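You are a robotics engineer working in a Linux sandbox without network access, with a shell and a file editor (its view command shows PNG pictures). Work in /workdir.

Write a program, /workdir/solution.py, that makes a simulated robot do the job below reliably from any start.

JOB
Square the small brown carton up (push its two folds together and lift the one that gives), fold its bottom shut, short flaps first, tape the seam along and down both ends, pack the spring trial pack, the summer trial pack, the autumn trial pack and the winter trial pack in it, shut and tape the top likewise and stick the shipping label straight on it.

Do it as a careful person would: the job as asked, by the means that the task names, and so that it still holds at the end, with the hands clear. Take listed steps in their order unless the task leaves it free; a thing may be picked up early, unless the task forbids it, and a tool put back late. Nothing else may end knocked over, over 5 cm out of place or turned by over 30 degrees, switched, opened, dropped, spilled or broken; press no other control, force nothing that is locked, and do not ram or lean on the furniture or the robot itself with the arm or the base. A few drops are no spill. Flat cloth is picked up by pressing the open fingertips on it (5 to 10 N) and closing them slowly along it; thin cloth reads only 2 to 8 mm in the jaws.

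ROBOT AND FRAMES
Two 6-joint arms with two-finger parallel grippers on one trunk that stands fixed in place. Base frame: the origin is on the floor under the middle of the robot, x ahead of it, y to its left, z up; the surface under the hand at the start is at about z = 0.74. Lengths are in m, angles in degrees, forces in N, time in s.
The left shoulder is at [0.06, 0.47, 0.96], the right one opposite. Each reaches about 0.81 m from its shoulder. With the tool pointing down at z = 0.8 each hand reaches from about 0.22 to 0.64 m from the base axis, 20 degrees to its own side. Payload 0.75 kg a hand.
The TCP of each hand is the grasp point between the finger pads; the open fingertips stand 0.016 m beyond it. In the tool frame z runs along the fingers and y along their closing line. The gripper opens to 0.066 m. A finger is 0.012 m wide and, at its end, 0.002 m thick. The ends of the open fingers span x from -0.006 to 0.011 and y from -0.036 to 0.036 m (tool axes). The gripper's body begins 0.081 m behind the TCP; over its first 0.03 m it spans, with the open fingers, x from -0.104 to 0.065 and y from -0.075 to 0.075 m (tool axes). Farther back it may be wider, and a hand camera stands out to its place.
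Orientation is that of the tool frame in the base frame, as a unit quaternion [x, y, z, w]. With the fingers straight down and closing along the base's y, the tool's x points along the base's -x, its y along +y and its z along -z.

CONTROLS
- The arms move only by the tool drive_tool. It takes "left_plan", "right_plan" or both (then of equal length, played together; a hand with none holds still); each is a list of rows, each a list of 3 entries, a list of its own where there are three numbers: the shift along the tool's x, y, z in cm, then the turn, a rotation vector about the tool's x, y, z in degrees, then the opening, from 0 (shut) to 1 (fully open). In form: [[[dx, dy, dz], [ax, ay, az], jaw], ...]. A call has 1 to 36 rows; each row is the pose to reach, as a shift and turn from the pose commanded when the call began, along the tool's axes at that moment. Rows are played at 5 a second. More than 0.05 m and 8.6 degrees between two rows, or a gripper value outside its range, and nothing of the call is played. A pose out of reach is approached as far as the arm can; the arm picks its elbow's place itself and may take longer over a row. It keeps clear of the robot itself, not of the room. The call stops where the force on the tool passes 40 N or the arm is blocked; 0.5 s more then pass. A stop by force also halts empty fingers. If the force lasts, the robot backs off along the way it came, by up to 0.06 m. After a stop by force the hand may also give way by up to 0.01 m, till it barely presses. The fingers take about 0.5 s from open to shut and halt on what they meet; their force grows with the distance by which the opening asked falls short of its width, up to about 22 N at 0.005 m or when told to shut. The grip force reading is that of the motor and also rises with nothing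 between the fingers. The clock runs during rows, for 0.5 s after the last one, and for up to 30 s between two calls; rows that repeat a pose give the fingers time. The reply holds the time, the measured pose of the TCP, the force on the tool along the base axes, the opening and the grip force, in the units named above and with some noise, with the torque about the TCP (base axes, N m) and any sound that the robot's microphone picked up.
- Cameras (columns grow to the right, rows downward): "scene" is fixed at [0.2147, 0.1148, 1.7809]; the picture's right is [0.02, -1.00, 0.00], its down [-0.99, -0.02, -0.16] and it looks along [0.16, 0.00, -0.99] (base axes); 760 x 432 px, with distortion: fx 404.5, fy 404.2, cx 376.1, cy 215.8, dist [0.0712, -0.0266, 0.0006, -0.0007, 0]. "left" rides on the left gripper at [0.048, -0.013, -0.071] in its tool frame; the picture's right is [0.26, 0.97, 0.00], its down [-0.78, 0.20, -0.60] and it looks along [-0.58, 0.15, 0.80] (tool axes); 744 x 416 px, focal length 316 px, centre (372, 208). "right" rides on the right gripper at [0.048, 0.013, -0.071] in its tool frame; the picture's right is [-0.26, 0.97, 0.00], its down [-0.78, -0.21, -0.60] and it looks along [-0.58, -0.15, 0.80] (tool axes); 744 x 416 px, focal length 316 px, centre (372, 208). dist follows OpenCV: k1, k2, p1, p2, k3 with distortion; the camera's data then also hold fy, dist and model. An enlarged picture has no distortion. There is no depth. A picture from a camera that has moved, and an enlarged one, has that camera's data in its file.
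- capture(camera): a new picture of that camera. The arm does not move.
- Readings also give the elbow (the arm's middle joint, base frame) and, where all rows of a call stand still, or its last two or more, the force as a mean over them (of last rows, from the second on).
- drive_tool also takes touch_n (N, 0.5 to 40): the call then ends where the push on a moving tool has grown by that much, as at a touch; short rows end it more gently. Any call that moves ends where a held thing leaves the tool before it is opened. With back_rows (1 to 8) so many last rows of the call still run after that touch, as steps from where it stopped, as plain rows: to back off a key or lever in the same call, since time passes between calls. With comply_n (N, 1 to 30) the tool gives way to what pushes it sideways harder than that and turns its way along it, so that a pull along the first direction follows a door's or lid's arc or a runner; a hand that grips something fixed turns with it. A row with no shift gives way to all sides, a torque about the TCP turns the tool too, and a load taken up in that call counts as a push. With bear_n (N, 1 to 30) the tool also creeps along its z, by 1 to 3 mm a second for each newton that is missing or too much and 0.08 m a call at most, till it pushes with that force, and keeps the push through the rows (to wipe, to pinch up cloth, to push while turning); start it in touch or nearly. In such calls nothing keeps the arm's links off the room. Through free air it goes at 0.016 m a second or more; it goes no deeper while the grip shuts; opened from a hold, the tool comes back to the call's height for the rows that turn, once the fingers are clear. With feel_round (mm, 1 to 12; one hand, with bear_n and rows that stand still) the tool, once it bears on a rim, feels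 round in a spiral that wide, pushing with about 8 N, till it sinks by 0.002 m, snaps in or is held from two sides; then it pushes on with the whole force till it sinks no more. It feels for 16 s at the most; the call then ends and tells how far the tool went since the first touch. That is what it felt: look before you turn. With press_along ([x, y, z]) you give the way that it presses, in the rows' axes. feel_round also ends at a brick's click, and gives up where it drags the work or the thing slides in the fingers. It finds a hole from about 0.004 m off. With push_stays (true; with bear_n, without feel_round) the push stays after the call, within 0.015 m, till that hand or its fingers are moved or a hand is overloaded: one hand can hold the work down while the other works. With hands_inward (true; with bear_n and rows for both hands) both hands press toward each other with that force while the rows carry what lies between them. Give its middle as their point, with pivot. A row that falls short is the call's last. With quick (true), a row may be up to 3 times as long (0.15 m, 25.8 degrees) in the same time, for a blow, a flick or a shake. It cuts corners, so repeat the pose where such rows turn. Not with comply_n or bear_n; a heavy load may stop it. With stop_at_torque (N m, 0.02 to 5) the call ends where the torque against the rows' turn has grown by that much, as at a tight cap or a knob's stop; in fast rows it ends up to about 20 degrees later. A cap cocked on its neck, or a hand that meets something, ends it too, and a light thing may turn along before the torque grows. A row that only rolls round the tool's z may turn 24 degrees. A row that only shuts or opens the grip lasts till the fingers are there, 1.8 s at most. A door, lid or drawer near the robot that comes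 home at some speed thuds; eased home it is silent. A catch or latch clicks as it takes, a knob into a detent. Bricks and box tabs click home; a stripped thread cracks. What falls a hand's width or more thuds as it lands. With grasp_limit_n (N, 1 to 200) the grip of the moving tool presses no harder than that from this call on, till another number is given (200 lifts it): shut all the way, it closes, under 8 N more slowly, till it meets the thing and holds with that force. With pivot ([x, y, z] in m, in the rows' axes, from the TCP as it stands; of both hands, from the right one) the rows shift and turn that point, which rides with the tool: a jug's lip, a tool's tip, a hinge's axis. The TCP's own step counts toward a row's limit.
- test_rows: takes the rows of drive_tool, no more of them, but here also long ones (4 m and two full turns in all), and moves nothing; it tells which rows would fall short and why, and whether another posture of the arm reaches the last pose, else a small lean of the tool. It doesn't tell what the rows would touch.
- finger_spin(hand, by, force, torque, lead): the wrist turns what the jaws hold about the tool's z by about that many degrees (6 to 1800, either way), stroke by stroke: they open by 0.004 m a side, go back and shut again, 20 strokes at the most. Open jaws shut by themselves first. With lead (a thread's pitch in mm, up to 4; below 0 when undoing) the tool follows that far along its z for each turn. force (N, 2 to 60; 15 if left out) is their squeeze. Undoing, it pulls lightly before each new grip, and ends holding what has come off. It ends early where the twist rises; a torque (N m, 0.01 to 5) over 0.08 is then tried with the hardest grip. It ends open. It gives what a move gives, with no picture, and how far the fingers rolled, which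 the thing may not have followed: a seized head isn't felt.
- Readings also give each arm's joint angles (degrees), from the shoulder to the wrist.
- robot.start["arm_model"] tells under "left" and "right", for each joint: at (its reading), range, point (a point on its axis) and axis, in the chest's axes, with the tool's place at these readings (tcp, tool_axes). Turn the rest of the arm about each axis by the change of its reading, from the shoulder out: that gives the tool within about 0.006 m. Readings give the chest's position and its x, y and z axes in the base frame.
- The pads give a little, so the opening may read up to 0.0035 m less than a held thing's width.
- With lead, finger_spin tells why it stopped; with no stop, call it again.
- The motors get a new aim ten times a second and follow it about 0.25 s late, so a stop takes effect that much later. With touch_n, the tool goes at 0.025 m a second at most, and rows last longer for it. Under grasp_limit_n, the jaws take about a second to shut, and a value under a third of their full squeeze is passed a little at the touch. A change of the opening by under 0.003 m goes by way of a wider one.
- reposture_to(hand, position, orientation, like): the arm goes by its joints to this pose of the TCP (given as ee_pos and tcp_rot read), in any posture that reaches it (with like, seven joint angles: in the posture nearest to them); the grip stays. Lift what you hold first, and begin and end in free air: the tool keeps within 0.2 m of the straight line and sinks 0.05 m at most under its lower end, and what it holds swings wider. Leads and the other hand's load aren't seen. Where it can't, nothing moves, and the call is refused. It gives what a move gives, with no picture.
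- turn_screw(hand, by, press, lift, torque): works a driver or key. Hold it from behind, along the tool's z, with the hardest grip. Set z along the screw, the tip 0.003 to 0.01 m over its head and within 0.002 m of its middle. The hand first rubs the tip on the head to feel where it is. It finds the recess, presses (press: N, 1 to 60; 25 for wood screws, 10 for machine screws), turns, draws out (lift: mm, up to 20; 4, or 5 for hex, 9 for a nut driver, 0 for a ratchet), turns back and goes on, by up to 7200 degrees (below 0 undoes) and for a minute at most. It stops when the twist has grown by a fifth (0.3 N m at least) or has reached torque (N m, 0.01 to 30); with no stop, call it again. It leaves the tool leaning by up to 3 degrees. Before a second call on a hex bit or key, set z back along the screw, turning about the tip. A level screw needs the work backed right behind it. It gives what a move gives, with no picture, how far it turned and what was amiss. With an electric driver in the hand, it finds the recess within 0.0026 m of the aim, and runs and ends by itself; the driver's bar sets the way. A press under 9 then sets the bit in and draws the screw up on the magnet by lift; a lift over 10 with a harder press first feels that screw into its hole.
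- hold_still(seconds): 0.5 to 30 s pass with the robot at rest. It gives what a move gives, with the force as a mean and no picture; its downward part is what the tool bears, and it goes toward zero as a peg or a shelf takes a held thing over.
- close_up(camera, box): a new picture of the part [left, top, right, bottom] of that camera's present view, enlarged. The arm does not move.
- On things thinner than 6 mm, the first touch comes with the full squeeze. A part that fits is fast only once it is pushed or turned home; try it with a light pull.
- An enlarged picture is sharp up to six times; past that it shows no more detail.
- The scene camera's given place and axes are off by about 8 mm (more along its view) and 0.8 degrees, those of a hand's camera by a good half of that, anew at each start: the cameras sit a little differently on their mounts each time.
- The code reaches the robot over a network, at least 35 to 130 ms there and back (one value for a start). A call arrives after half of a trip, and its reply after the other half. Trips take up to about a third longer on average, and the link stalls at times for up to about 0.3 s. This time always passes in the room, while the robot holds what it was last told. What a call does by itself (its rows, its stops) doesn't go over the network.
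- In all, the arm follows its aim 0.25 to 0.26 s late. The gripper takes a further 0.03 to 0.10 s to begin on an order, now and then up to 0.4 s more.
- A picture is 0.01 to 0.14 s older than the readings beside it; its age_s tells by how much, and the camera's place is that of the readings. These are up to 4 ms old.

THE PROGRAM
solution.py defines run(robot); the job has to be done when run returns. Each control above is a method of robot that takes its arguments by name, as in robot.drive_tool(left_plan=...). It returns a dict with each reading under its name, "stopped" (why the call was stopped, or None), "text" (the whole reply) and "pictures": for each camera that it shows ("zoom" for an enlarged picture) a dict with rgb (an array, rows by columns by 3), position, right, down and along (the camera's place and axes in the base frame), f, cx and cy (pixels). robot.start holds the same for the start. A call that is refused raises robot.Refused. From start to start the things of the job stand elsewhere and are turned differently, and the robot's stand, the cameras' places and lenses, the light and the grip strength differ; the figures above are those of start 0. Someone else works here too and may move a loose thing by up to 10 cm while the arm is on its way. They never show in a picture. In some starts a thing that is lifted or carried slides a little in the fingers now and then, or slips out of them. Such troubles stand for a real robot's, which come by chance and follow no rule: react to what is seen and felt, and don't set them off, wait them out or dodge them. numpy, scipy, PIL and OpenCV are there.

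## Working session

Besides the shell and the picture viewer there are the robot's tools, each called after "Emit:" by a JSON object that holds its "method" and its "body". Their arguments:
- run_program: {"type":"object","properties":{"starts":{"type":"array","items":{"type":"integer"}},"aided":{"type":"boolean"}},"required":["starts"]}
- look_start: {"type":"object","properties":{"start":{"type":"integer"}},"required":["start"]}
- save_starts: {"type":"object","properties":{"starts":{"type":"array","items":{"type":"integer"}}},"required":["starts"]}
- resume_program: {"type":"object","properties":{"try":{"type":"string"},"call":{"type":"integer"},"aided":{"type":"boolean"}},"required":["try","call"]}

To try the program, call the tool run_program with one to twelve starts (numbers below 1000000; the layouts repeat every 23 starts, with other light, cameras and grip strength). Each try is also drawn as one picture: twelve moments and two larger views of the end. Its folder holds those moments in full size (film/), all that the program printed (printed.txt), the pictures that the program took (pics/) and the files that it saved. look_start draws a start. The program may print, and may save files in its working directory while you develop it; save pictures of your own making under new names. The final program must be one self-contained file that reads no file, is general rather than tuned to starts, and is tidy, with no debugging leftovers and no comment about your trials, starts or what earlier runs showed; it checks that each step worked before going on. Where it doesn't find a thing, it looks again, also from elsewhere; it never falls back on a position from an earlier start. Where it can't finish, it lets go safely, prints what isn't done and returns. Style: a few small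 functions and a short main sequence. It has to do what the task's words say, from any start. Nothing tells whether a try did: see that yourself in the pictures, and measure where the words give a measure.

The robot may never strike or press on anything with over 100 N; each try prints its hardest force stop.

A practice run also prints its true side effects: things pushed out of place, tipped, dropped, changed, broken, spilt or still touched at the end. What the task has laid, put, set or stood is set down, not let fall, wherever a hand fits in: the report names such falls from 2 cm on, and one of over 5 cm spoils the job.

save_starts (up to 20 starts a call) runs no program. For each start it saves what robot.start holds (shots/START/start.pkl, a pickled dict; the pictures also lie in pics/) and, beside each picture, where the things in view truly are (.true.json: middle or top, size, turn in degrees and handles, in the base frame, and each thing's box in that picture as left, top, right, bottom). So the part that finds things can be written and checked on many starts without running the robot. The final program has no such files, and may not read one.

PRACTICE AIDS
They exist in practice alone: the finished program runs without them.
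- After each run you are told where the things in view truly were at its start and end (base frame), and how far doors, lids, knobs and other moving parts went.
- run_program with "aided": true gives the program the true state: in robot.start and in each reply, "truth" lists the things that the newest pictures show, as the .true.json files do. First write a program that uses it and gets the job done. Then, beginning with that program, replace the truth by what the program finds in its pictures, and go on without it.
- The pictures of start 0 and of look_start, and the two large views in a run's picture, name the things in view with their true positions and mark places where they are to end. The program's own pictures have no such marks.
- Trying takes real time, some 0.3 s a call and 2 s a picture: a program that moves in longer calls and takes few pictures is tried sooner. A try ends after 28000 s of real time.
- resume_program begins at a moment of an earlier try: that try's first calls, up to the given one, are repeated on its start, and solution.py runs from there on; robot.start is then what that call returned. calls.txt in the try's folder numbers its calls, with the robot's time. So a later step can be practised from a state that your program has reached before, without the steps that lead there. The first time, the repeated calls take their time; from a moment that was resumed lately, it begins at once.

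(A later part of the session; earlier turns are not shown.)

```bash
cd /workdir; cat src/core.py src/rig.py
```

```text
import cv2
import numpy as np
from scipy.optimize import least_squares
from scipy.spatial.transform import Rotation

SIDES = ("left", "right")
TABLE = 0.74
TIP = 0.016                      # fingertips beyond the TCP
JAW = 0.066                      # widest opening
LIMITS = np.array([[-175, 175], [-104, 70], [2, 178], [-175, 175], [-105, 126], [-175, 175]], float)
UPPER, CRANK, FORE, HAND = 0.3059, 11.23, 0.3, 0.2
X, Y, Z = np.eye(3)


class Failed(Exception):
    """A step of the job cannot be done."""


class Stopped(Failed):
    """A move has ended early."""


# ---------------------------------------------------------------- geometry

def unit(v):
    v = np.asarray(v, float)
    return v / np.linalg.norm(v)


def wrap(a, period=360.0):
    return (a + period / 2) % period - period / 2


def sind(a):
    return np.sin(np.radians(a))


def cosd(a):
    return np.cos(np.radians(a))


def heading(v):
    return float(np.degrees(np.arctan2(v[1], v[0])))


def shift(*p):
    T = np.eye(4)
    T[:3, 3] = p[0] if len(p) == 1 else p
    return T


def turn(axis, angle, about=(0, 0, 0)):
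    T = np.eye(4)
    T[:3, :3] = cv2.Rodrigues(unit(axis) * np.radians(angle))[0]
    T[:3, 3] = np.asarray(about, float) - T[:3, :3] @ about
    return T


def rotvec(T):
    return Rotation.from_matrix(T[:3, :3]).as_rotvec(degrees=True)


def twist(v):
    """Pose from a shift (m) and a rotation vector (degrees)."""
    T = shift(v[:3])
    T[:3, :3] = cv2.Rodrigues(np.radians(np.asarray(v[3:6], float)))[0]
    return T


def inv(T):
    return np.linalg.inv(T)


def apply(T, points):
    return np.asarray(points, float) @ T[:3, :3].T + T[:3, 3]


def tool(p, z, x=None, y=None):
    """Pose at p with its z axis along z and its x (or y) axis as near as may be to the one given."""
    z = unit(z)
    y = unit(np.cross(z, x)) if y is None else unit(np.cross(z, np.cross(y, z)))
    T = shift(p)
    T[:3, :3] = np.column_stack([np.cross(y, z), y, z])
    return T


def tip(p, z, x=None, y=None):
    """Like tool, but p is where the fingertips are."""
    return tool(p, z, x, y) @ shift(0, 0, -TIP)


# -------------------------------------------------------------- kinematics

def mirror(side):
    return 1.0 if side == "right" else -1.0


def shoulder(side):
    return np.array([0.06, -0.47 * mirror(side), 0.96])


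def links(side, q):
    """Frames of the elbow, the wrist and the TCP for joint angles q."""
    s = mirror(side)
    elbow = shift(shoulder(side)) @ turn(Z, s * q[0]) @ turn(Y, q[1]) @ shift(UPPER * sind(CRANK), 0, UPPER * cosd(CRANK))
    wrist = elbow @ turn(Y, q[2] - 90) @ shift(FORE, 0, 0) @ turn(X, s * q[3]) @ turn(Y, q[4])
    return elbow, wrist, wrist @ turn(X, s * q[5]) @ shift(HAND, 0, 0) @ turn(Y, 90)


def joints(side, T, near):
    """Joint angles for the pose T that continue from the angles near; None if it is too far away."""
    s = mirror(side)
    w = T[:3, 3] - HAND * T[:3, 2] - shoulder(side)
    d = np.linalg.norm(w)
    if not 0.05 < d < UPPER + FORE - 0.002:
        return None
    yaw = heading(w)
    lean = heading([w[2], np.hypot(w[0], w[1])]) - np.degrees(np.arccos((UPPER**2 + d * d - FORE**2) / (2 * UPPER * d)))
    pitch = lean + 90 - np.degrees(np.arccos((UPPER**2 + FORE**2 - d * d) / (2 * UPPER * FORE)))
    M = turn(Y, -pitch) @ turn(Z, -yaw) @ T @ turn(Y, -90)
    a, b, c = heading([-M[2, 0], M[1, 0]]), np.degrees(np.arccos(np.clip(M[0, 0], -1, 1))), heading([M[0, 2], M[0, 1]])
    options = [np.array([s * yaw, lean - CRANK, pitch + 90 - lean + CRANK,
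                         near[3] + wrap(s * a + k - near[3]), -b if k else b, near[5] + wrap(s * c + k - near[5])])
               for k in (0, 180)]
    return min(options, key=lambda q: np.abs(q - near).sum())


def margin(q):
    """Degrees to the nearest joint limit."""
    return -99.0 if q is None else float(min((q - LIMITS[:, 0]).min(), (LIMITS[:, 1] - q).min()))


def between(A, B, step, angle, extra=0.0, count=None):
    """Poses from A (left out) to B: a straight line, the fingers swinging the shortest way while they roll."""
    axis = np.cross(A[:3, 2], B[:3, 2])
    swing = heading([A[:3, 2] @ B[:3, 2], np.linalg.norm(axis)])
    axis = axis if swing > 1e-6 else X
    roll = heading((turn(axis, swing) @ A)[:3, :3].T @ B[:3, 0]) + extra
    n = count or int(max(1, np.ceil(np.linalg.norm(B[:3, 3] - A[:3, 3]) / step), np.ceil(np.hypot(swing, roll) / angle)))
    poses = []
    for t in np.arange(1, n + 1) / n:
        T = turn(axis, swing * t) @ A @ turn(Z, roll * t)
        T[:3, 3] = A[:3, 3] + t * (B[:3, 3] - A[:3, 3])
        poses.append(T)
    return poses


def follow(side, poses, q):
    """The least margin to the joint limits along the poses, and the joint angles at their end."""
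    worst = 99.0
    for T in poses:
        p = joints(side, T, q)
        worst = min(worst, margin(p))
        q = q if p is None else p
    return worst, q


# ------------------------------------------------------------------ motion

class Rig:
    """The robot, moved by poses in the base frame."""

    def __init__(self, robot):
        self.robot = robot
        self.last = robot.start
        self.aim = {s: self.pose(s) for s in SIDES}
        self.jaw = {s: float(np.clip(round(self.width(s) / JAW, 1), 0, 1)) for s in SIDES}

    def pose(self, side):
        T = shift(self.last[side + "_ee_pos"])
        T[:3, :3] = Rotation.from_quat(self.last[side + "_tcp_rot"]).as_matrix()
        return T

    def angles(self, side):
        return np.delete(np.array(self.last[side + "_joint angles"], float), 2)

    def width(self, side):
        return self.last[side + "_gripper_width"]

    def force(self, side):
        return np.array(self.last[side + "_ft_force"])

    def legs(self, side, ways, step, angle):
        """Rows (pose, opening) for each of the ways; a way is a pose, an opening, both, or None to wait."""
        A, jaw, q, legs = self.aim[side], self.jaw[side], self.angles(side), []
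        for way in ways:
            B, jaw = way if isinstance(way, tuple) else (A, jaw) if way is None else (A, way) if np.isscalar(way) else (way, jaw)
            tries = []
            for extra in (0, 360, -360):
                poses = between(A, B, step, angle, extra)
                tries.append((*follow(side, poses, q), extra, len(poses)))
                if abs(tries[-1][1][5]) < 178:
                    break
            worst, q, extra, n = max(tries, key=lambda t: t[0])
            if worst < 0:
                self.warn(side, worst, B, q)
            legs.append((A, B, extra, n, jaw))
            A = B
        return legs

    def warn(self, *a):
        pass

    def move(self, left=None, right=None, step=0.03, angle=7.0, **options):
        """Take one or both hands through their ways, in step with each other. Returns False if stopped early."""
        plans = {s: w if isinstance(w, list) else [w] for s, w in zip(SIDES, (left, right)) if w is not None}
        count = max(len(w) for w in plans.values())
        legs = {s: self.legs(s, w + [None] * (count - len(w)), step, angle) for s, w in plans.items()}
        rows = {s: [] for s in plans}
        for k in range(count):
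            n = max(legs[s][k][3] for s in plans)
            for s in plans:
                A, B, extra, _, jaw = legs[s][k]
                rows[s] += [(T, jaw) for T in between(A, B, step, angle, extra, n)]
        total = len(next(iter(rows.values())))
        size = int(np.ceil(total / np.ceil(total / 36)))
        return all(self.play({s: r[k:k + size] for s, r in rows.items()}, options) for k in range(0, total, size))

    def go(self, side, *ways, **options):
        return self.move(**{side: list(ways)}, **options)

    def play(self, rows, options):
        plans = {}
        for s, r in rows.items():
            steps = [(inv(self.aim[s]) @ T, jaw) for T, jaw in r]
            plans[s + "_plan"] = [[(100 * D[:3, 3]).tolist(), rotvec(D).tolist(), float(jaw)] for D, jaw in steps]
        self.last = self.robot.drive_tool(**plans, **options)
        text = self.last["text"]
        stopped = "out of reach" in text or self.last["stopped"]
        for s, r in rows.items():
            self.aim[s], self.jaw[s] = self.reached(s, r) if stopped else r[-1]
            if stopped and "row's line" not in text:
                self.aim[s] = self.pose(s)
        if stopped and not options.get("touch_n"):
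            raise Stopped(self.last["stopped"] or "a pose is out of reach")
        return not stopped

    def reached(self, side, rows):
        """The point of the rows' path nearest to where the tool stopped."""
        now, A, near = self.pose(side), self.aim[side], []
        for B, jaw in rows:
            near += [(T, jaw) for T in [A] + between(A, B, 0.001, 0.5)]
            A = B
        return min(near, key=lambda r: np.linalg.norm(r[0][:3, 3] - now[:3, 3]) + 0.002 * np.linalg.norm(rotvec(inv(r[0]) @ now)))

    def look(self, camera):
        return self.robot.capture(camera=camera)["pictures"][camera]

    def repose(self, side, T, q):
        """Go to a pose by the joints, ending in the posture nearest to the joint angles q."""
        self.last = self.robot.reposture_to(hand=side, position=T[:3, 3].tolist(), like=np.insert(q, 2, 0).tolist(),
                                            orientation=Rotation.from_matrix(T[:3, :3]).as_quat().tolist())
        self.aim[side] = T
```

```bash
cd /workdir; cat src/job.py src/dev.py; cat b.sh d.sh l.sh
```

```text
# ------------------------------------------------------------------ carton

LENGTH, WIDTH, HEIGHT, FLAP, BOARD = 0.22, 0.15, 0.101, 0.075, 0.0035
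PARK = {"left": (0.30, 0.40, 1.05), "right": (0.30, -0.40, 1.05)}


def place(x, y, yaw=0.0, z=TABLE):
    return shift(x, y, z) @ turn(Z, yaw)


def finger(p, toward, lean, roll=0.0):
    """Fingertips at p, pointing down and leaning toward a heading; at no roll the hand's camera is underneath."""
    return shift(p) @ turn(Z, toward) @ turn(Y, 180 - lean) @ turn(Z, roll) @ shift(0, 0, -TIP)


def lifted(T, height):
    return shift(0, 0, height) @ T


def feel(rig, side, way, force=6):
    """Move until something is touched; False if nothing is."""
    return not rig.go(side, shift(way) @ rig.aim[side], step=0.004, touch_n=force)


def park(rig, *sides):
    rig.move(**{s: (finger(PARK[s], 0, 10), 1.0) for s in sides or SIDES})


def drag_flat(rig, C, goal):
    """Press on the flat carton with both hands and slide it toward the goal, turning it by 50 degrees at most."""
    by = np.clip(wrap(heading(goal[:3, 0]) - heading(C[:3, 0])), -50, 50)
    a, b = apply(C, [0.075, 0, 0.012]), apply(goal, [0.075, 0, 0.012])

    def at(side, t, z):
        toward = 90 * mirror(side) + by * (t - 0.5)
        return finger(a + t * (b - a) + [-0.1 * cosd(toward), -0.1 * sind(toward), z], 50 * mirror(side), 25)

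    rig.move(**{s: [(at(s, 0, 0.12), 0.0), at(s, 0, 0.02)] for s in SIDES})
    depth = {}
    for s in SIDES:
        if not feel(rig, s, -0.045 * Z):
            raise Failed("the flat carton is not under the fingers")
        depth[s] = rig.aim[s][2, 3] - at(s, 0, 0)[2, 3] - 0.002
    rig.move(**{s: [at(s, t, depth[s]) for t in np.linspace(0, 1, 7)] + [None] for s in SIDES}, step=0.012)
    rig.move(**{s: at(s, 1, 0.1) for s in SIDES})


def fold_hands(C):
    """Poses of the hand that blocks the left fold (with its outer finger) and of the one that lifts the right fold."""
    def block(u, z, jaw=1.0):
        return C @ finger([u, 0, z], 0, 30, -90) @ shift(0, -jaw * JAW / 2, 0), jaw

    def push(u, z, lean=10):
        return C @ finger([u, 0, z], 180, lean, 90), 0.0

    return block, push


def settle(rig, side, T, tolerance=0.002):
    """Bring the measured pose to T by aiming off; returns the offset of the aim, to be kept for moves nearby."""
    for _ in range(4):
        error = T[:3, 3] - rig.pose(side)[:3, 3]
        twisted = rotvec(T @ inv(rig.pose(side)))
        if np.linalg.norm(error) < tolerance and np.linalg.norm(twisted) < 2.5:
            break
        A = twist([0, 0, 0, *(0.7 * twisted)]) @ rig.aim[side]
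        A[:3, 3] = rig.aim[side][:3, 3] + 0.9 * error
        rig.go(side, A)


def strain(side, T):
    """How hard a pose is for the arm: zero in the middle of its range, 100 or more out of reach."""
    q = joints(side, T, np.array([0, 0, 90, 0, 60, 0.0]))
    return 100.0 if margin(q) < 0 else max(0, 45 - q[2]) + max(0, 25 - margin(q)) + max(0, 20 - abs(q[4])) + 0.03 * abs(q[5])


# ------------------------------------------------------------------- packs

PACK = np.array([0.052, 0.09, 0.04])


def outline(P, size, n=5):
    """Points all over the footprint of a thing."""
    grid = np.linspace(-0.5, 0.5, n)
    return apply(P, [[a * size[0], b * size[1], 0] for a in grid for b in grid])


def gap(P, size, points):
    """Least distance on the table from the points to the footprint of a thing."""
    return np.linalg.norm(np.maximum(np.abs(apply(inv(P), points)[:, :2]) - np.array(size[:2]) / 2, 0), axis=1).min()


def pack_grip(P):
    """The easiest pose of the left hand, relative to the pack, that takes it across its width."""
    grips = [(abs(lean) * 0.4 + abs(tilt) * 1.2, shift(0, 0, 0.03) @ turn(Z, way) @ turn(X, tilt) @ turn(Y, 180 - lean))
             for way in (90, -90) for lean in range(-30, 41, 10) for tilt in (0, -7, 7, -14, 14)]
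    return min(grips, key=lambda g: g[0] + strain("left", P @ g[1]) + strain("left", lifted(P @ g[1], 0.06)))[1]


def take_pack(rig, P):
    grip = pack_grip(P)
    rig.go("left", (lifted(P @ grip, 0.10), 1.0), lifted(P @ grip, 0.04))
    settle(rig, "left", lifted(P @ grip, 0.04))
    rig.go("left", lifted(rig.aim["left"], -0.04), step=0.012)
    rig.go("left", 0.0)
    if not 0.044 < rig.width("left") < 0.058:
        return None
    rig.go("left", lifted(rig.aim["left"], 0.09), step=0.02)
    return grip


def set_pack(rig, T):
    rig.go("left", lifted(T, 0.09), lifted(T, 0.02))
    settle(rig, "left", lifted(T, 0.02), 0.004)
    feel(rig, "left", -0.035 * Z)
    rig.go("left", 1.0)
    rig.go("left", lifted(rig.aim["left"], 0.09), step=0.02)


def free_spot(others, grip):
    """A place on the left of the table with room for the fingers, clear of the other things."""
    points = np.vstack([outline(P, size) for P, size in others])
    spots = [place(x, y, yaw) for x in np.arange(0.27, 0.62, 0.02) for y in np.arange(0.23, 0.46, 0.02) for yaw in range(-180, 180, 30)]
    room = [min(gap(P, PACK + [0.03, 0, 0], points), 0.49 - outline(P, PACK, 2)[:, 1].max(), outline(P, PACK, 2)[:, 1].min() - 0.17, 0.035) for P in spots]
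    best = np.argsort(room)[::-1][:150]
    return spots[max(best, key=lambda k: 1000 * room[k] - strain("left", spots[k] @ grip))]


def pinch(B, side, swing, inset):
    """Pose of a hand with its fingertips on the middle of the end wall of the box B, the wrist swung round the long axis."""
    s = mirror(side)
    return B @ turn(X, -swing) @ finger([s * (LENGTH / 2 + BOARD - inset), 0, 0], 90 + 90 * s, 55, 180)


def tumble(rig, B, goal, see=lambda *a: 0):
    """Hold the box by its end walls and turn it by a quarter, the near side up; B and goal are at its middle."""
    def both(*ways, **options):
        rig.move(**{s: [(pinch(T, s, swing, inset), 1.0) for T, swing, inset in ways] for s in SIDES}, **options)

    both((lifted(B, 0.12), 0, -0.06), (lifted(B, 0.03), -45, -0.05), (B, -45, -0.02))
    see('near')
    both((B, -45, 0.02), step=0.008)
    see('pinched')
    high = [shift(0, 0, TABLE + 0.18 - T[2, 3]) @ T for T in between(B, goal, 1, 1, count=6)]
    both((shift(0, 0, TABLE + 0.16 - B[2, 3]) @ B, -45, 0.02), step=0.015)
    see('lifted')
    both(*[(T, swing, 0.02) for T, swing in zip(high, np.linspace(-30, 45, 6))], step=0.015, angle=5)
    see('turned')
    both((goal, 45, 0.02), step=0.008)
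    see('down')
    both((goal, 45, -0.01), (goal, 45, -0.05), step=0.01)
    both((lifted(goal, 0.12), 20, -0.07))


def stand_up(rig, B, goal, see=lambda *a: 0):
    """Take the lying tube B by its two near short flaps and stand it on its far end at goal; both are at its middle."""
    def both(*ways, **options):
        rig.move(**{s: [(T @ finger([mirror(s) * 0.11, -0.092, 0.012], 90 + 12 * mirror(s), 62) @ shift(0, 0, -back), jaw) for T, back, jaw in ways]
                    for s in SIDES}, **options)

    both((lifted(B, 0.10), 0.07, 1.0), (lifted(B, 0.01), 0.045, 1.0))
    see('near')
    both((lifted(B, 0.005), 0, 1.0), step=0.012)
    rig.move(0.0, 0.0)
    see('gripped')
    high = [shift(0, 0, TABLE + 0.03 + 0.1255 * sind(a) + 0.075 * cosd(a) - T[2, 3]) @ T @ turn(X, -a) for T, a in zip(between(B, goal, 1, 1, count=6), range(15, 91, 15))]
    both((shift(0, 0, TABLE + 0.13 - B[2, 3]) @ B, 0, 0.0), *[(T, 0, 0.0) for T in high], step=0.015, angle=5)
    see('turned')
    both((lifted(goal, 0.003) @ turn(X, -90), 0, 0.0), step=0.008)
    see('down')
    rig.move(1.0, 1.0)
    rig.move(**{s: finger(apply(goal, [mirror(s) * 0.125, 0.012, 0.15]), 90 + 90 * mirror(s), 10, 90 * mirror(s)) for s in SIDES}, step=0.012)


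# ================= development only
import pickle, time, os, sys, json
np.set_printoptions(precision=4, suppress=True, linewidth=200)
LOG=open('log.txt','a') if os.path.basename(os.path.dirname(os.getcwd()))=='runs' else sys.stdout
def log(*a):
    print(*a,file=LOG); LOG.flush()
class Spy:
    def __init__(s,robot):
        s.g=None; s.r=robot; s.start=robot.start; s.Refused=robot.Refused; s.n=0; s.truth={}; s.note(robot.start); s.hist=[]
    def note(s,r):
        if 'truth' in r:
            s.now={t['name'].replace('small brown carton','C').strip():t for t in r['truth']}
            s.truth.update(s.now)
    def __getattr__(s,name):
        f=getattr(s.r,name)
        def call(**kw):
            if s.g is not None and s.n: snap(s.g,str(s.n))
            r=f(**kw); s.n+=1; s.note(r)
            s.hist.append((s.n,name,kw,{k:v for k,v in r.items() if k!='pictures'}))
            lines=[l for l in r['text'].split('\n') if not l.strip().startswith(('clock','left_','right_','chest','left j','right j','stops so far')) and l.strip() and 'times; it has' not in l]
            if (r.get('stopped') and 'as much as was asked' not in r['stopped']) or (not r.get('stopped') and lines and name not in('capture','close_up')): log('  #%d %s:'%(s.n,name),str(r.get('stopped') or '')[:90],'|',' / '.join(l[:200] for l in lines if l not in str(r.get('stopped')) and str(r.get('stopped')) not in l))
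            return r
        return call
Rig.warn=lambda s,side,worst,B,q: log('  LIMIT',side,round(worst,1),B[:3,3],q.round(0))
def show(g,h,tag=''):
    P=g.pose(h); A=g.aim[h]
    log(tag,h[0],'#%d t%.0f'%(g.robot.n,g.last['clock']),'p',P[:3,3],'e',((P-A)[:3,3]*1000).round(0),rotvec(P@inv(A)).round(1),'F',g.force(h),'M',g.last[h+'_moment'],'w',g.width(h),'q',g.angles(h).round(0))
def st(g,tag='',cap=False):
    if cap: g.look('scene')
    t=g.robot.now
    s=' '.join(''.join(w[0] for w in k.split()[1:])+'=%.1f'%v['now'] for k,v in sorted(t.items()) if 'now' in v)
    c=t.get('C')
    log(tag,'#%d'%g.robot.n,s,'|',(c['centre'],c['yaw'],c['tilt']) if c else None,'| F',g.force('left'),g.force('right'))
def project(pic,P):
    d=np.array(P,float)-pic['position']
    x=d@pic['right']/(d@pic['along']); y=d@pic['down']/(d@pic['along'])
    if 'dist' in pic:
        k1,k2,p1,p2,k3=pic['dist']; r2=x*x+y*y; s=1+k1*r2+k2*r2*r2+k3*r2**3
        x,y=x*s+2*p1*x*y+p2*(r2+2*x*x),y*s+p1*(r2+2*y*y)+2*p2*x*y
    return np.stack([pic['cx']+pic['f']*x,pic['cy']+pic.get('fy',pic['f'])*y],-1)
def peek(g,P,half=130,cam='scene'):
    pic=g.scene0 if cam=='scene' else g.look(cam)
    u,v=project(pic,P); H,W=pic['rgb'].shape[:2]
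    hw=half*(pic['f']/450 if cam=='scene' else 1); hh=hw*H/W
    u=np.clip(u,hw,W-hw); v=np.clip(v,hh,H-hh)
    return g.robot.close_up(camera=cam,box=[int(u-hw),int(v-hh),int(u+hw),int(v+hh)])
def snap(g,name,**extra):
    os.makedirs('ck',exist_ok=True)
    d={k:v for k,v in g.__dict__.items() if k not in('robot','scene0')}
    d['last']={k:v for k,v in d['last'].items() if k!='pictures'}
    pickle.dump((d,extra,g.robot.n,g.robot.truth,{k:(v if k!='rgb' else np.zeros(v.shape[:2]+(0,))) for k,v in g.scene0.items()}),open('ck/%s.pkl'%name,'wb'))
def checkpoint(g,name,**extra):
    snap(g,name,**extra); log('CHECKPOINT',name,'call',g.robot.n,'t',g.last['clock'])
def begin(robot,run=None,name=None):
    spy=Spy(robot)
    if run is None:
        g=Rig(spy); g.scene0=robot.start.get('pictures',{}).get('scene') or g.look('scene'); spy.g=g; return g,{}
    import glob
    d,extra,n,truth,scene0=pickle.load(open(glob.glob('/workdir/runs/%s*/ck/%s.pkl'%(run if isinstance(run,str) else '%03d_'%run,name))[0],'rb')); g=Rig.__new__(Rig); g.__dict__.update(d); g.robot=spy; spy.n=n; spy.truth={**truth,**spy.truth}
    g.scene0=scene0; spy.g=g; log('resumed at',n,'clock',g.last['clock'],robot.start.get('clock'))
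    return g,extra
def CF(g):
    t=g.robot.truth
    if 'C' in g.robot.now or 'C inside' not in g.robot.now:
        c=t['C']; return shift(c['centre'][0],c['centre'][1],0.74)@turn(Z,c['yaw'])
    c=t['C inside']; return shift(c['top'][0],c['top'][1],0.74)@turn(Z,c['yaw'])@shift(0,0.045,0)
def touch(g,h,d=(0,0,-0.05),n=6):
    return not g.go(h,shift(d)@g.aim[h],step=0.004,touch_n=n)
def watch(side,P,frm,d=0.25):
    """pose from which the hand's camera looks at P from the direction frm"""
    s=mirror(side); al=unit([-0.58,-0.15*s,0.80]); dn=unit([-0.78,-0.21*s,-0.60])
    cam=tool([0.048,0.013*s,-0.071],al,y=dn); frm=unit(frm)
    return tool(np.array(P)+d*frm,-frm,y=Z)@inv(cam)
def wall(g):
    t=g.robot.now
    for k in('C left wall','C right wall'):
        if k in t: return t[k]['now']
    return 180-t['C back wall']['now']

def variant(options):
    import fcntl
    with open('/workdir/tmp/counter','a+') as f:
        fcntl.flock(f,fcntl.LOCK_EX); f.seek(0); n=len(f.read()); f.write('x')
    v=options[n%len(options)]; log('VARIANT',v,time.strftime('%H:%M:%S')); return v
ROLLER=np.array([0.106,-0.060,0])
def gun_at(p,travel,phi):
    travel=unit(travel); down=-Z
    G=np.eye(4); G[:3,0]=cosd(phi)*down+sind(phi)*travel; G[:3,1]=sind(phi)*down-cosd(phi)*travel; G[:3,2]=np.cross(travel,down)
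    G[:3,3]=np.array(p)-G[:3,:3]@ROLLER; return G
NAMES=('spring','summer','autumn','winter')
def TP(g,name):
    t=g.robot.truth[name]; return place(t['centre'][0],t['centre'][1],t['yaw'])
def clear_packs(g):
    for n in NAMES:
        g.look('scene') if n=='spring' else None
        P=TP(g,n+' trial pack'); o=outline(P,PACK,2)
        if o[:,1].min()<0.18 and o[:,0].min()<0.55:
            grip=take_pack(g,P); show(g,'left',n)
            if grip is None: log('MISSED',n); g.go('left',1.0); g.go('left',lifted(g.aim['left'],0.1)); continue
            S=free_spot([(TP(g,m+' trial pack'),PACK) for m in NAMES if m!=n]+[(TP(g,'label feeder'),[0.12,0.20])],grip)
            set_pack(g,S@grip); g.look('scene'); g.robot.truth[n+' trial pack']={'centre':S[:3,3],'yaw':heading(S[:3,0])}; log(n,'to',S[:2,3],heading(S[:3,0]),g.robot.now.get(n+' trial pack',{}).get('centre'))
def dump(g,*keys):
    for k,v in sorted(g.robot.now.items()):
        if k.startswith(keys or 'C'): log('   ',k,{a:b for a,b in v.items() if a not in('name','box','moves','shut_open','handles','size')})
def stroke(g,side,ways,q=None):
    A=g.aim[side]; q=g.angles(side); w=99
    for B in ways:
        m,q=follow(side,between(A,B,0.02,5),q); w=min(w,m); A=B
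    return w,q
def BF(g):
    t=g.robot.now.get('C inside') or g.robot.truth['C inside']
    return place(t['top'][0],t['top'][1],t['yaw'],0.917 if t['top'][2]>0.88 else 0.845)
class Dry:
    """kinematic stand-in for the robot"""
    Refused=Exception
    def __init__(s,aim=None,q=None):
        s.aim=aim or {h:finger(PARK[h],0,10) for h in SIDES}; s.q=q or {h:joints(h,s.aim[h],np.array([0,0,90,0,60,0.])) for h in SIDES}
        s.w={h:0.066 for h in SIDES}; s.t=0; s.verbose=False; s.start=s.reply()
    def reply(s):
        r={'clock':s.t,'text':'','stopped':None,'pictures':{'scene':{'rgb':np.zeros((432,760,3)),'position':np.array([.2,0,1.8]),'right':-Y,'down':-X,'along':-Z,'f':400,'cx':380,'cy':216}}}
        for h in SIDES:
            r.update({h+'_ee_pos':s.aim[h][:3,3].tolist(),h+'_tcp_rot':Rotation.from_matrix(s.aim[h][:3,:3]).as_quat().tolist(),h+'_joint angles':np.insert(s.q[h],2,0).tolist(),h+'_gripper_width':s.w[h],h+'_ft_force':[0,0,0],h+'_moment':[0,0,0]})
        return r
    def drive_tool(s,**kw):
        out=''
        for h in SIDES:
            rows=kw.get(h+'_plan')
            if not rows: continue
            n=len(rows)
            A=s.aim[h]; worst=99; fast=0; low=99
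            for d,a,j in rows:
                T=A@twist([*(np.array(d)/100),*a]); q=joints(h,T,s.q[h]); worst=min(worst,margin(q))
                if q is not None: fast=max(fast,np.abs(q-s.q[h]).max()); s.q[h]=q; low=min(low,q[2])
            s.aim[h]=T; s.w[h]=j*JAW
            out+=' %s m%.0f f%.0f e%.0f %s'%(h[0],worst,fast,low,s.q[h].round(0))
        s.t+=n/5+0.5; print('  dry t%.0f'%s.t,out); return s.reply()
    def reposture_to(s,hand,position,orientation,like):
        T=shift(position); T[:3,:3]=Rotation.from_quat(orientation).as_matrix(); s.aim[hand]=T; s.q[hand]=joints(hand,T,np.delete(like,2)); print('  repose',hand,s.q[hand].round(0)); return s.reply()
    def capture(s,**k): return s.reply()
    close_up=hold_still=capture
def dry(): return Rig(Dry())
def GF(g):
    t=g.robot.truth['red tape gun']; return place(t['centre'][0],t['centre'][1],t['yaw'],0.769)@shift(0.036,0.008,0)
def hold(beta): return tool([-0.078,-0.024,0],[sind(beta),0,-cosd(beta)],x=X)
def gunlog(g):
    t=g.robot.now.get('red tape gun'); return t and (t['centre'],t['yaw'],t['tilt'],t['handles'])
def gun_true(g):
    t=g.robot.truth['red tape gun']; c=np.array(t['centre']); d=np.array(t['handles'][0])-c
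    y=(g.pose('right')@inv(hold(45)))[:3,1]
    A=tool(c,d,y=y); R=tool([-0.036,-0.008,0],[-0.0943,-0.0167,0],y=Y)
    return A@inv(R)
def roller(g,B):
    G=inv(B)@gun_true(g); return 'roller',apply(G,ROLLER),'phi %.0f side %.0f'%(heading([-G[2,0],-G[0,0]]),np.degrees(np.arcsin(G[2,2])))
#!/bin/bash
# build solution.py for an experiment
cd /workdir; rm -f tmp/counter; cat src/core.py src/rig.py src/job.py src/dev.py "$@" > solution.py; python3 -m py_compile solution.py && date
#!/bin/bash
# dry-run: d.sh 'python code'
cd /workdir; cat src/core.py src/rig.py src/job.py src/dev.py tmp/e1.py > tmp/dry.py; echo "$1" >> tmp/dry.py; python3 tmp/dry.py
#!/bin/bash
# logs and montage of the last K runs:  K=1 N=60 M=12 l.sh [pattern] [cols] [width]
cd /workdir; date; rm -f tmp/a.png; F=""
for R in $(ls -d runs/* | sort -V | tail -${K:-1}); do echo "== $R"; cat $R/log.txt | grep -v 'stops so far: [0-9]*, the hardest at [0-9]* N$' | cut -c1-${W:-220} | tail -${N:-60}
F="$F $(ls $R/pics/*.png 2>/dev/null | grep -v /000_ | grep -E "${1:-zoom}" | tail -${M:-12})"; done
[ -n "$(echo $F)" ] && python3 tmp/mont.py tmp/a.png ${2:-3} ${3:-500} $F; true
```

```bash
cd /workdir; cat tmp/flaps.py tmp/tape.py tmp/pack.py
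```

```text
def short_arc(a,r=0.055):
    """u (from the middle) and height of a fingertip on the outside of a short flap folded by a"""
    return 0.1118-r*sind(a)+0.005*cosd(a), -0.004+r*cosd(a)+0.002*sind(a)
def long_frame(B,far,a):
    """frame on the hinge of a long flap folded by a: z along the flap"""
    return B@shift(0,far*0.0768,0)@turn(X,far*a)
def flaps(g,B,see):
    def S(s,u,z,lean=12,v=0.0,tilt=0): return B@shift(0,v,z)@turn(X,tilt)@finger([mirror(s)*u,0,0],90+90*mirror(s),lean,90*mirror(s))
    g.move(**{s:[(S(s,0.14,0.13),0.0),S(s,0.135,0.05)] for s in SIDES}); see('ready')
    g.move(**{s:[S(s,*short_arc(a)) for a in (0,25,50,75,90,102)] for s in SIDES},step=0.008); see('short')
    g.move(S('left',0.055,-0.014,0,-0.005,5),S('right',0.07,-0.010,55),step=0.008,angle=5); see('leaned')
    g.move([(S('left',0.055*(1-k),-0.015,0,-0.008,10),min(1,1.15*k)) for k in np.linspace(0,1,8)[1:]]+[None],None,step=0.008); see('wedge')
    def G(a,u=0.085,r=0.05): return long_frame(B,1,a)@finger([u,0,r],180,78,180)
    g.move(None,[S('right',0.15,0.04,55),(G(0,0.15),0.7)]); see('alone')
    g.move(None,[G(0),0.0],step=0.012); see('gripped')
    g.move(None,[G(a) for a in (15,30,45)],step=0.008,angle=5); see('45')
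    checkpoint(g,'45',B=B)
    longs(g,B,see)
def longs(g,B,see):
    def G(far,a,u=0.088,r=0.052): return long_frame(B,far,a)@finger([u,0,r],180,78,180)
    def pin(z): return B@shift(-0.012,0.028,z)@turn(X,-6)@finger([0,0,0],0,22,-90)
    def both(z): return B@finger([-0.03,0,z],0,30)
    g.move([0.3,(shift(0,0.01,0.095)@g.aim['left']@turn(X,10),0.0)],None,step=0.015); see('out')
    g.move([pin(0.08),pin(0.05),pin(0.03),pin(0.003)],[G(1,58),G(1,70),G(1,82),None],step=0.015,angle=5); see('pinned')
    g.move([None,pin(-0.003),pin(-0.010)],[0.15,G(1,84,0.115),G(1,84,0.15)],step=0.008); see('let go')
    g.move(None,[(G(-1,0,0.15),0.7)]); g.move(None,[G(-1,0),0.0],step=0.012); see('gripped')
    g.move(None,[G(-1,a) for a in (15,30,45)],step=0.008,angle=5); see('45')
    g.move([pin(0.075),(both(0.075),1.0)],[None,G(-1,70)],step=0.012); see('above')
    g.move([both(0.03),both(0.003)],[G(-1,82),None],step=0.008); see('on')
    g.move([None,both(-0.003),both(-0.014)],[0.15,G(-1,84,0.115),G(-1,84,0.15)],step=0.008); see('both')
    g.move(None,[lifted(G(-1,45,0.19),0.05)]); park(g,'right')
    checkpoint(g,'both',B=B)
def run(robot):
    g,x=begin(robot,'030','45')
    def see(tag):
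        peek(g,[0.35,0,0.92],100); st(g,tag)
    longs(g,x['B'],see); see('parked')
EASY=np.array([0,0,90,0,60,0.0])
def pinch(B, side, inset, lean=36, swing=15, depth=0.05):
    s = mirror(side)
    return B @ shift(0, 0, -depth) @ turn(X, swing) @ finger([s * (0.1135 - inset), 0, 0], 90 + 90 * s, lean)
def both(g, f, *ways, **o):
    return g.move(**{s: [f(s, *w) for w in ways] for s in SIDES}, **o)
def carry(g, B, goal, see, lift=0.015):
    f = lambda s, T, inset, up=0: (lifted(pinch(T, s, inset), up), 1.0)
    both(g, f, (B, -0.04, 0.14), (B, -0.025)); see('near')
    both(g, f, (B, 0.013), step=0.008); see('pinched')
    both(g, f, (B, 0.013, lift), *[(T, 0.013, lift) for T in between(B, goal, 1, 10)], (goal, 0.013), step=0.012, angle=5); see('there')
    both(g, f, (goal, 0.0), (goal, -0.025), step=0.008); both(g, f, (goal, -0.025, 0.13))
def gun_grip(G):
    """The pose and posture that take the gun, turned a little where that keeps the wrist off its limits."""
    options=[]
    for by in range(-20,21,4):
        T=turn(Z,by,apply(G,[-0.078,-0.024,0]))@G@hold(42)
        for near in ([0,0,90,50,-30,130],[0,0,90,130,30,50]):
            q=[joints('right',T,np.array(near,float))]
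            for h in (0.04,0.08,0.12): q.append(joints('right',lifted(T,h),q[-1]))
            if q[0][3]>0 and q[0][5]>-10: options.append((min(20,*[min(margin(p),abs(p[4])) for p in q])-0.4*abs(by),by,T,q[2]))
    return max(options,key=lambda o:o[0])[1:]
def take_gun(g,G,see):
    by,T,q=gun_grip(G); log('gun by',by,q.round(0))
    g.go('right',1.0); g.repose('right',lifted(T,0.08),q); settle(g,'right',lifted(T,0.05))
    g.go('right',lifted(g.aim['right'],-0.05),step=0.012); g.go('right',0.0); see('gripped')
    g.go('right',lifted(T,0.06),step=0.01); g.go('right',lifted(T,0.2),step=0.02); see('lifted')
    return T,g.angles('right')
def put_gun(g,T,q,see):
    glide(g,'right',lifted(T,0.2),joints('right',lifted(T,0.2),q),6); g.go('right',lifted(T,0.04),step=0.02); see('low')
    g.go('right',lifted(T,-0.003),None,step=0.006); see('down'); g.go('right',1.0); g.go('right',lifted(T,0.12),step=0.015); see('put')
    P=finger(PARK['right'],0,10); g.repose('right',P,joints('right',P,EASY))
def astride(B,z,u=-0.07): return B@finger([u,0,z],0,36)
def aside(B,z,u=-0.03): return B@finger([u,0.052,z],-65,50)
def gun_pose(B,H,u,z,phi): return gun_at(apply(B,[u,0,z]),-B[:3,0],phi)@H
TAPE=place(0.38,-0.11,-44,0.917)
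def flipway(s,M,t,inset=0.013):
    """M at the middle of the walls; t from 0 to 180"""
    return M@turn(X,-t)@finger([mirror(s)*(0.1135-inset),0,0],90+90*mirror(s),90-50*cosd(t),0)
def bear(g,side,T,depth,jaw):
    """Press down at T, keeping the hand's attitude against its sag."""
    g.go(side,(lifted(T,-depth),jaw),step=0.006)
    A=twist([0,0,0,*(0.8*rotvec(T@inv(g.pose(side))))])@g.aim[side]; A[:3,3]=g.aim[side][:3,3]; g.go(side,A)
class Gun:
    def __init__(s,g,B,H): s.g,s.B,s.H,s.off=g,B,H,np.zeros(3)
    def now(s): return apply(inv(s.B)@s.g.pose('right')@inv(s.H),ROLLER)
    def to(s,u,z,phi,press=(0,0),tries=2,step=0.006):
        free=np.array([press[0]==0,1,press[1]==0])
        for k in range(tries+1):
            if not s.g.go('right',gun_at(apply(s.B,s.off+[u+press[0],0,z+press[1]]),-s.B[:3,0],phi)@s.H,step=step,angle=5): raise Failed('gun stopped')
            e=([u,0,z]-s.now())*free
            if np.abs(e).max()>0.035: raise Failed('gun caught')
            if np.abs(e).max()<0.004 or k==tries: break
            s.off=np.clip(s.off+0.8*e,-0.025,0.025)
def lay(g,gun,see,**ck):
    B=gun.B
    gun.to(0.145,-0.058,20,step=0.02); see('beside',0)
    gun.to(0.125,-0.058,20,(-0.038,0),0); see('wall',0)
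    gun.to(0.125,-0.012,20,(-0.038,0),1); see('up')
    for z in np.arange(-0.002,0.035,0.007):
        gun.to(0.125,z,20,(-0.038,0),0); see('climb',0)
        if gun.now()[0]<0.102: break
    gun.to(0.085,0.0135,10,(0,-0.022),0); see('top')
    gun.to(0.01,0.0135,-8,(0,-0.022),1); see('half')
    checkpoint(g,'half',gun=(gun.B,gun.H,gun.off),**ck)
    g.go('left',astride(B,0.05),step=0.008); see('left off',0)
    g.go('left',(aside(B,0.04),0.0)); settle(g,'left',aside(B,0.015)); A=g.aim['left']; g.go('left',lifted(A,-0.045),step=0.006); see('aside'); show(g,'left')
    gun.to(-0.105,0.0135,-15,(0,-0.022),1); see('end')
    checkpoint(g,'end',gun=(gun.B,gun.H,gun.off),**ck)
    gun.to(-0.108,0.022,-25,tries=0); gun.to(-0.14,0.012,-60); see('corner')
    gun.to(-0.135,-0.008,-60,tries=1)
    gun.to(-0.125,-0.008,-60,(0.035,0),0); see('far wall',0)
    gun.to(-0.125,-0.058,-60,(0.035,0),1); see('down')
    gun.to(-0.15,-0.055,-60,tries=0); gun.to(-0.16,0.07,-45,tries=0,step=0.015); see('away',0)
    g.go('left',lifted(g.aim['left'],0.1),step=0.01); park(g,'left'); gun.to(-0.1,0.1,-20,tries=0,step=0.02); gun.to(0.17,0.1,0,tries=0,step=0.03); see('taped')
    checkpoint(g,'taped',gun=(gun.B,gun.H,gun.off),**ck)
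def glide(g,side,T,q,rate=8.0):
    """Go to the pose T, which has the joint angles q, turning all joints evenly."""
    p=joints(side,g.aim[side],g.angles(side)); n=int(np.ceil(np.abs(q-p).max()/rate))
    return g.go(side,*[links(side,p+(q-p)*k/n)[2] for k in range(1,n)],T,step=0.045,angle=8.3)
def flip(g,B,goal,see):
    M,N=B@shift(0,0,-0.058),lifted(goal,TABLE+0.061-goal[2,3])
    def f(s,T,t,inset=0.023,up=0): return lifted(T@turn(X,-t)@finger([mirror(s)*(0.1135-inset),0,0],90+90*mirror(s),np.interp(t,[0,90,180],[38,90,135])),up),1.0
    both(g,f,(M,0,-0.03,0.12),(M,0,-0.025)); both(g,f,(M,0,0.023),step=0.008); see('pinched')
    U=lifted(N,0.125)
    both(g,f,(M,0,0.023,0.03),*[(T,0) for T in between(lifted(M,0.03),U,1,10)],step=0.02,angle=7); see('lifted')
    if BF(g)[2,3]>0 and g.robot.now['C inside']['top'][2]<0.92: raise Failed('not lifted')
    both(g,f,*[(U,t) for t in range(10,91,10)],angle=8); see('90')
    both(g,f,*[(U,t) for t in range(100,181,10)],angle=8); see('180')
    if g.robot.now['C inside']['top'][2]<0.92: raise Failed('not flipped')
    both(g,f,(N,180,0.023,0.02),step=0.015); both(g,f,(N,180,0.023,-0.002),step=0.006); see('down')
    both(g,f,(N,180,0),(N,180,-0.03),step=0.008); both(g,f,(N,180,-0.05,0.16))
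def spread(g,B,see):
    def short(s,a,up=0): m=mirror(s); return B@finger([m*(0.105+0.05*sind(a)),0,-0.004+0.05*cosd(a)+up],90+90*m,8,90*m),0.0
    def long(s,a,up=0): m=mirror(s); return B@finger([m*0.015,m*(0.068+0.05*sind(a)),0.05*cosd(a)+up],90+90*m,25,90*m),0.0
    both(g,long,(-35,0.08),(-35,0.01)); see('in')
    both(g,long,(0,),(25,),(45,),(65,),step=0.008); see('long')
    both(g,long,(30,),(0,0.04),step=0.015)
    both(g,short,(-35,0.06),(-35,0.01)); both(g,short,(0,),(25,),(45,),(62,),step=0.008); see('short')
    both(g,short,(30,),(10,0.08),step=0.015)
SLOTS=[(0.052,-0.022,(15,20,25,30,35)),(-0.047,0.022,(-10,-5,0,5,10,15))]
def best_grip(P,slot):
    u,off,leans=slot
    grips=[(turn(Z,way),shift(off,0,0.036)@turn(Y,180-lean)) for way in (90,-90) for lean in leans]
    return min(grips,key=lambda k:strain('left',P@k[0]@k[1])+strain('left',lifted(P@k[0]@k[1],0.08)))
def pack(g,B,see):
    for k,n in enumerate(NAMES):
        g.look('scene'); P=TP(g,n+' trial pack'); slot=SLOTS[k%2]; W,grip=best_grip(P,slot); T=P@W@grip; log(n,strain('left',T),heading(grip[[2,0],2]*[-1,1]))
        g.go('left',(lifted(T,0.16),1.0),lifted(T,0.04)); settle(g,'left',lifted(T,0.04)); g.look('left')
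        g.go('left',lifted(g.aim['left'],-0.04),step=0.012); g.go('left',0.0); log('width',g.width('left'))
        if g.width('left')<0.04: raise Failed('missed')
        B=BF(g); S=B@shift(slot[0],0,-0.098+0.04*(k//2))@grip
        g.go('left',lifted(T,0.2),lifted(S,0.185-0.04*(k//2)),lifted(S,0.11-0.04*(k//2))); settle(g,'left',lifted(S,0.11-0.04*(k//2))); g.look('left'); show(g,'left')
        g.go('left',lifted(g.aim['left'],-0.10+0.04*(k//2)),step=0.012); show(g,'left')
        feel(g,'left',-0.025*Z,5); show(g,'left'); see('set '+n)
        g.go('left',1.0); g.go('left',lifted(g.aim['left'],0.19),step=0.02); g.look('scene'); log([(m,apply(inv(BF(g)),t['centre']).round(3),t['tilt']) for m,t in g.robot.now.items() if 'pack' in m and t['centre'][1]<0.11])
```

```bash
cd /workdir; cat runs/045_start11/log.txt | cut -c1-260; cat tmp/ck.py; tail -30 runs/045_start11/calls.txt | cut -c1-150; tail -20 runs/045_start11/solution.py; cat tmp/mont.py; sed -n '/^def square/,/^def run/p' runs/024_start11/solution.py;  sed -n '/^def run/,$p' runs/024_start11/solution.py
```

```text
resumed at 188 clock 316.3 316.3
pinched #192 bbf=90.3 bw=90.9 fbf=89.6 ftf=1.3 lbf=89.9 lw=89.2 rbf=89.9 rtf=-0.0 rw=89.2 | ([0.323, -0.189, 0.868], -39.0, 90) | F [-11.5  13.7   1.5] [15.8 -5.  -1.6]
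lifted #194 bbf=90.2 bw=90.9 fbf=89.6 ftf=1.3 lbf=89.9 lw=89.2 rbf=89.9 rtf=-0.0 rw=89.2 | ([0.306, -0.007, 0.883], -88.0, 95) | F [-1.2 15.9 -2.4] [  5.7 -13.1  -1.7]
90 #196 bbf=90.1 bw=90.9 fbf=89.6 lbf=89.8 ltf=0.3 lw=89.2 rbf=89.8 rtf=-0.0 rw=89.1 | ([0.348, 0.0, 0.966], -91.0, 164) | F [ 3.2 16.4 -4.4] [  2.5 -16.   -0.8]
180 #198 bbf=90.1 fbf=89.6 ftf=1.3 lbf=89.8 ltf=0.3 lw=89.1 rbf=89.8 rtf=-0.0 rw=89.1 | ([0.424, -0.007, 0.938], -91.0, 108) | F [-5.  21.6  0.8] [ -1.9 -22.3  -0.4]
FAILED not flipped
failed #199 bbf=90.1 fbf=89.6 ftf=1.3 lbf=89.8 ltf=0.3 lw=89.1 rbf=89.8 rtf=-0.0 rw=89.1 | ([0.424, -0.007, 0.938], -91.0, 108) | F [-5.  21.6  0.8] [ -1.9 -22.3  -0.4]
import sys,pickle,glob
exec(open('src/core.py').read()); exec(open('src/rig.py').read()); np.set_printoptions(precision=4,suppress=True,linewidth=200)
def ck(run,n):
    d,extra,_,truth,_=pickle.load(open(glob.glob('runs/%s*/ck/%s.pkl'%(run,n))[0],'rb')); g=Rig.__new__(Rig); g.__dict__.update(d); g.truth=truth; return g
170 280.8 s drive_tool
171 283.6 s drive_tool
172 283.7 s capture
173 286.3 s drive_tool
174 290.3 s drive_tool
175 292.5 s drive_tool
176 295.5 s drive_tool
177 295.5 s close_up
178 300.8 s drive_tool
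179 305.8 s drive_tool
180 307.9 s drive_tool
181 308.0 s capture
182 310.4 s drive_tool
183 310.5 s capture
184 311.5 s drive_tool
185 313.9 s drive_tool
186 313.9 s capture
187 316.3 s reposture_to
188 316.3 s close_up
189 316.4 s capture
190 322.2 s drive_tool
191 324.2 s drive_tool
192 324.3 s close_up
193 327.7 s drive_tool
194 327.8 s close_up
195 332.0 s drive_tool
196 332.1 s close_up
197 336.3 s drive_tool
198 336.4 s close_up
199 336.5 s close_up
def pack(g,B,see):
    for k,n in enumerate(NAMES):
        g.look('scene'); P=TP(g,n+' trial pack'); slot=SLOTS[k%2]; W,grip=best_grip(P,slot); T=P@W@grip; log(n,strain('left',T),heading(grip[[2,0],2]*[-1,1]))
        g.go('left',(lifted(T,0.16),1.0),lifted(T,0.04)); settle(g,'left',lifted(T,0.04)); g.look('left')
        g.go('left',lifted(g.aim['left'],-0.04),step=0.012); g.go('left',0.0); log('width',g.width('left'))
        if g.width('left')<0.04: raise Failed('missed')
        B=BF(g); S=B@shift(slot[0],0,-0.098+0.04*(k//2))@grip
        g.go('left',lifted(T,0.2),lifted(S,0.185-0.04*(k//2)),lifted(S,0.11-0.04*(k//2))); settle(g,'left',lifted(S,0.11-0.04*(k//2))); g.look('left'); show(g,'left')
        g.go('left',lifted(g.aim['left'],-0.10+0.04*(k//2)),step=0.012); show(g,'left')
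        feel(g,'left',-0.025*Z,5); show(g,'left'); see('set '+n)
        g.go('left',1.0); g.go('left',lifted(g.aim['left'],0.19),step=0.02); g.look('scene'); log([(m,apply(inv(BF(g)),t['centre']).round(3),t['tilt']) for m,t in g.robot.now.items() if 'pack' in m and t['centre'][1]<0.11])
UP=place(0.35,0.0,-90,0.845)
def run(robot):
    g,x=begin(robot,'043','done'); g.look('scene')
    def see(tag): peek(g,[0.36,-0.02,0.85],130); st(g,tag)
    try:
        flip(g,BF(g),UP,see); park(g); see('upright'); checkpoint(g,'upright')
        spread(g,BF(g),see); park(g); see('spread'); checkpoint(g,'spread')
        pack(g,BF(g),see); park(g); see('packed'); checkpoint(g,'packed')
    except Failed as e: log('FAILED',e); see('failed')
import sys,cv2,numpy as np,os,json
out,cols,w=sys.argv[1],int(sys.argv[2]),int(sys.argv[3]); ims=[]
for f in sys.argv[4:]:
    im=cv2.imread(f)
    try:
        j=json.load(open(f[:-4]+'.json'))
        if j['down'][2]>0.3: im=im[::-1,::-1]
    except Exception: pass
    h=int(w*0.565); s=min(w/im.shape[1],h/im.shape[0]); im=cv2.resize(im,None,fx=s,fy=s,interpolation=cv2.INTER_AREA)
    if im.mean()<80: im=(255*(im/255.)**0.7).astype(np.uint8)
    c=np.zeros((h,w,3),np.uint8); c[:im.shape[0],:im.shape[1]]=im[:h,:w]
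    p=f.split('/'); cv2.putText(c,(p[1].split('_')[-1]+' ' if p[0]=='runs' else '')+p[-1][:-4],(2,12),0,0.45,(0,255,255),1); ims.append(c)
while len(ims)%cols: ims.append(np.zeros_like(ims[0]))
cv2.imwrite(out,np.vstack([np.hstack(ims[k:k+cols]) for k in range(0,len(ims),cols)]))
def square(g,mode):
    C=CF(g); push=fold_hands(C)[1]
    def block(u,z,jaw=1.0,lean=30): return C@finger([u,0,z],0,lean,-90)@shift(0,-jaw*JAW/2,0),jaw
    g.move([block(-0.13,0.10),block(-0.13,0.03)],[push(0.28,0.10),push(0.28,0.03)])
    for h in SIDES: touch(g,h)
    zl=g.aim['left'][2,3]-block(0,0)[0][2,3]+0.003; zr=g.aim['right'][2,3]-push(0,0)[0][2,3]+0.003; log('z',zl,zr)
    g.move(block(-0.11+0.022,zl),push(0.26-0.034,zr),step=0.008); st(g,'push')
    def arc(a,e,t,low):
        P=np.array([0.11+0.15*cosd(a),0.15*sind(a)]); d=unit(P+[0.11,0]); P=P-e*d
        return push(P[0],P[1]-low+zr,t)
    def say(a): log(a,wall(g),g.force('left'),g.force('right'),CF(g)[:2,3])
    for a,el,e,t,w,ll in ((10,.022,.034,10,1,30),(20,.022,.034,10,0.7,30),(30,.02,.03,10,0.3,30),(45,.015,.025,10,0,33),(60,.012,.02,5,0,38),(72,.01,.016,0,0,42)):
        g.move(block(-0.11+el,zl,w,ll),arc(a,e,t,0.012*min(1,a/30)),step=0.008,angle=4); say(a)
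    peek(g,apply(C,[0.0,0,0.05]),150)
    if mode=='wedge':
        g.move(block(-0.11+.008,zl,0,42),arc(85,0.01,-12,0.022),step=0.008,angle=4); say(85); peek(g,apply(C,[0.0,0,0.05]),150)
        g.move([block(-0.15,zl+0.01,0,42),block(-0.24,0.1,0)],None,step=0.012); say('gone')
        for a,t in ((100,-20),(115,-20),(132,-20)):
            g.move(None,arc(a,0.005,t,0.022),step=0.008,angle=4); peek(g,apply(C,[0.0,0,0.05]),150); say(a)
        g.move(None,[arc(110,0,-15,0.01),arc(90,-0.005,-5,0),arc(70,-0.02,10,0),push(0.2,0.22)],step=0.012)
    else:
        g.move([block(-0.115,zl,0,42)],[arc(50,0,10,0.012),arc(25,-0.01,10,0.012),push(0.30,0.06),push(0.30,0.15)],step=0.012); say('rest')
        def jaws(a,down,e=0.0):
            b=0.033; return C@finger([0.11+0.15*cosd(a)-b/np.tan(np.radians(max(a,60)))-e,0,0.15*sind(a)-b-down],180,30,90)@shift(0,0.033,0),1.0
        g.move(block(-0.11+0.008,zl,0,42),[jaws(22,-0.05,-0.04),jaws(22,0,-0.04),jaws(22,0,0.008),jaws(32,0,0.012)],step=0.012); say('caught'); peek(g,apply(C,[0.0,0,0.05]),150)
        for a,d in ((45,0.0),(60,0.003),(75,0.008),(85,0.016)):
            g.move(None,jaws(a,d,0.012),step=0.008); say(a)
        peek(g,apply(C,[0.0,0,0.05]),150)
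        g.move([block(-0.15,zl+0.01,0,42),block(-0.24,0.1,0)],None,step=0.012); say('gone')
        for a in (100,115,132):
            g.move(None,jaws(a,0.016,0.008),step=0.008); say(a)
        peek(g,apply(C,[0.0,0,0.05]),150)
        g.move(None,[jaws(110,0.008),jaws(90,0),jaws(75,-0.02,-0.02),jaws(75,-0.08,-0.04)],step=0.012)
    peek(g,apply(C,[0.0,0,0.05]),150); say('released')
    park(g); st(g,'later',cap=True); checkpoint(g,'square')
def run(robot):
def run(robot):
    g,_=begin(robot); v=variant(['wedge','jaws'])
    park(g); clear_packs(g); park(g); g.look('scene')
    drag_flat(g,CF(g),C0); park(g); st(g,'dragged',cap=True); checkpoint(g,'dragged')
    square(g,v)
```

```bash
cd /workdir; ls runs/045_start11/pics runs/045_start11; python3 tmp/mont.py tmp/a.png 2 600 $(ls runs/045_start11/pics/*zoom*.png | tail -4)
```

```text
runs/045_start11:
calls.txt
ck
film
film.png
log.txt
pics
printed.txt
solution.py

runs/045_start11/pics:
232_zoom.json
232_zoom.png
233_scene.json
233_scene.png
236_zoom.json
236_zoom.png
238_zoom.json
238_zoom.png
240_zoom.json
240_zoom.png
243_zoom.json
243_zoom.png
244_zoom.json
244_zoom.png
```

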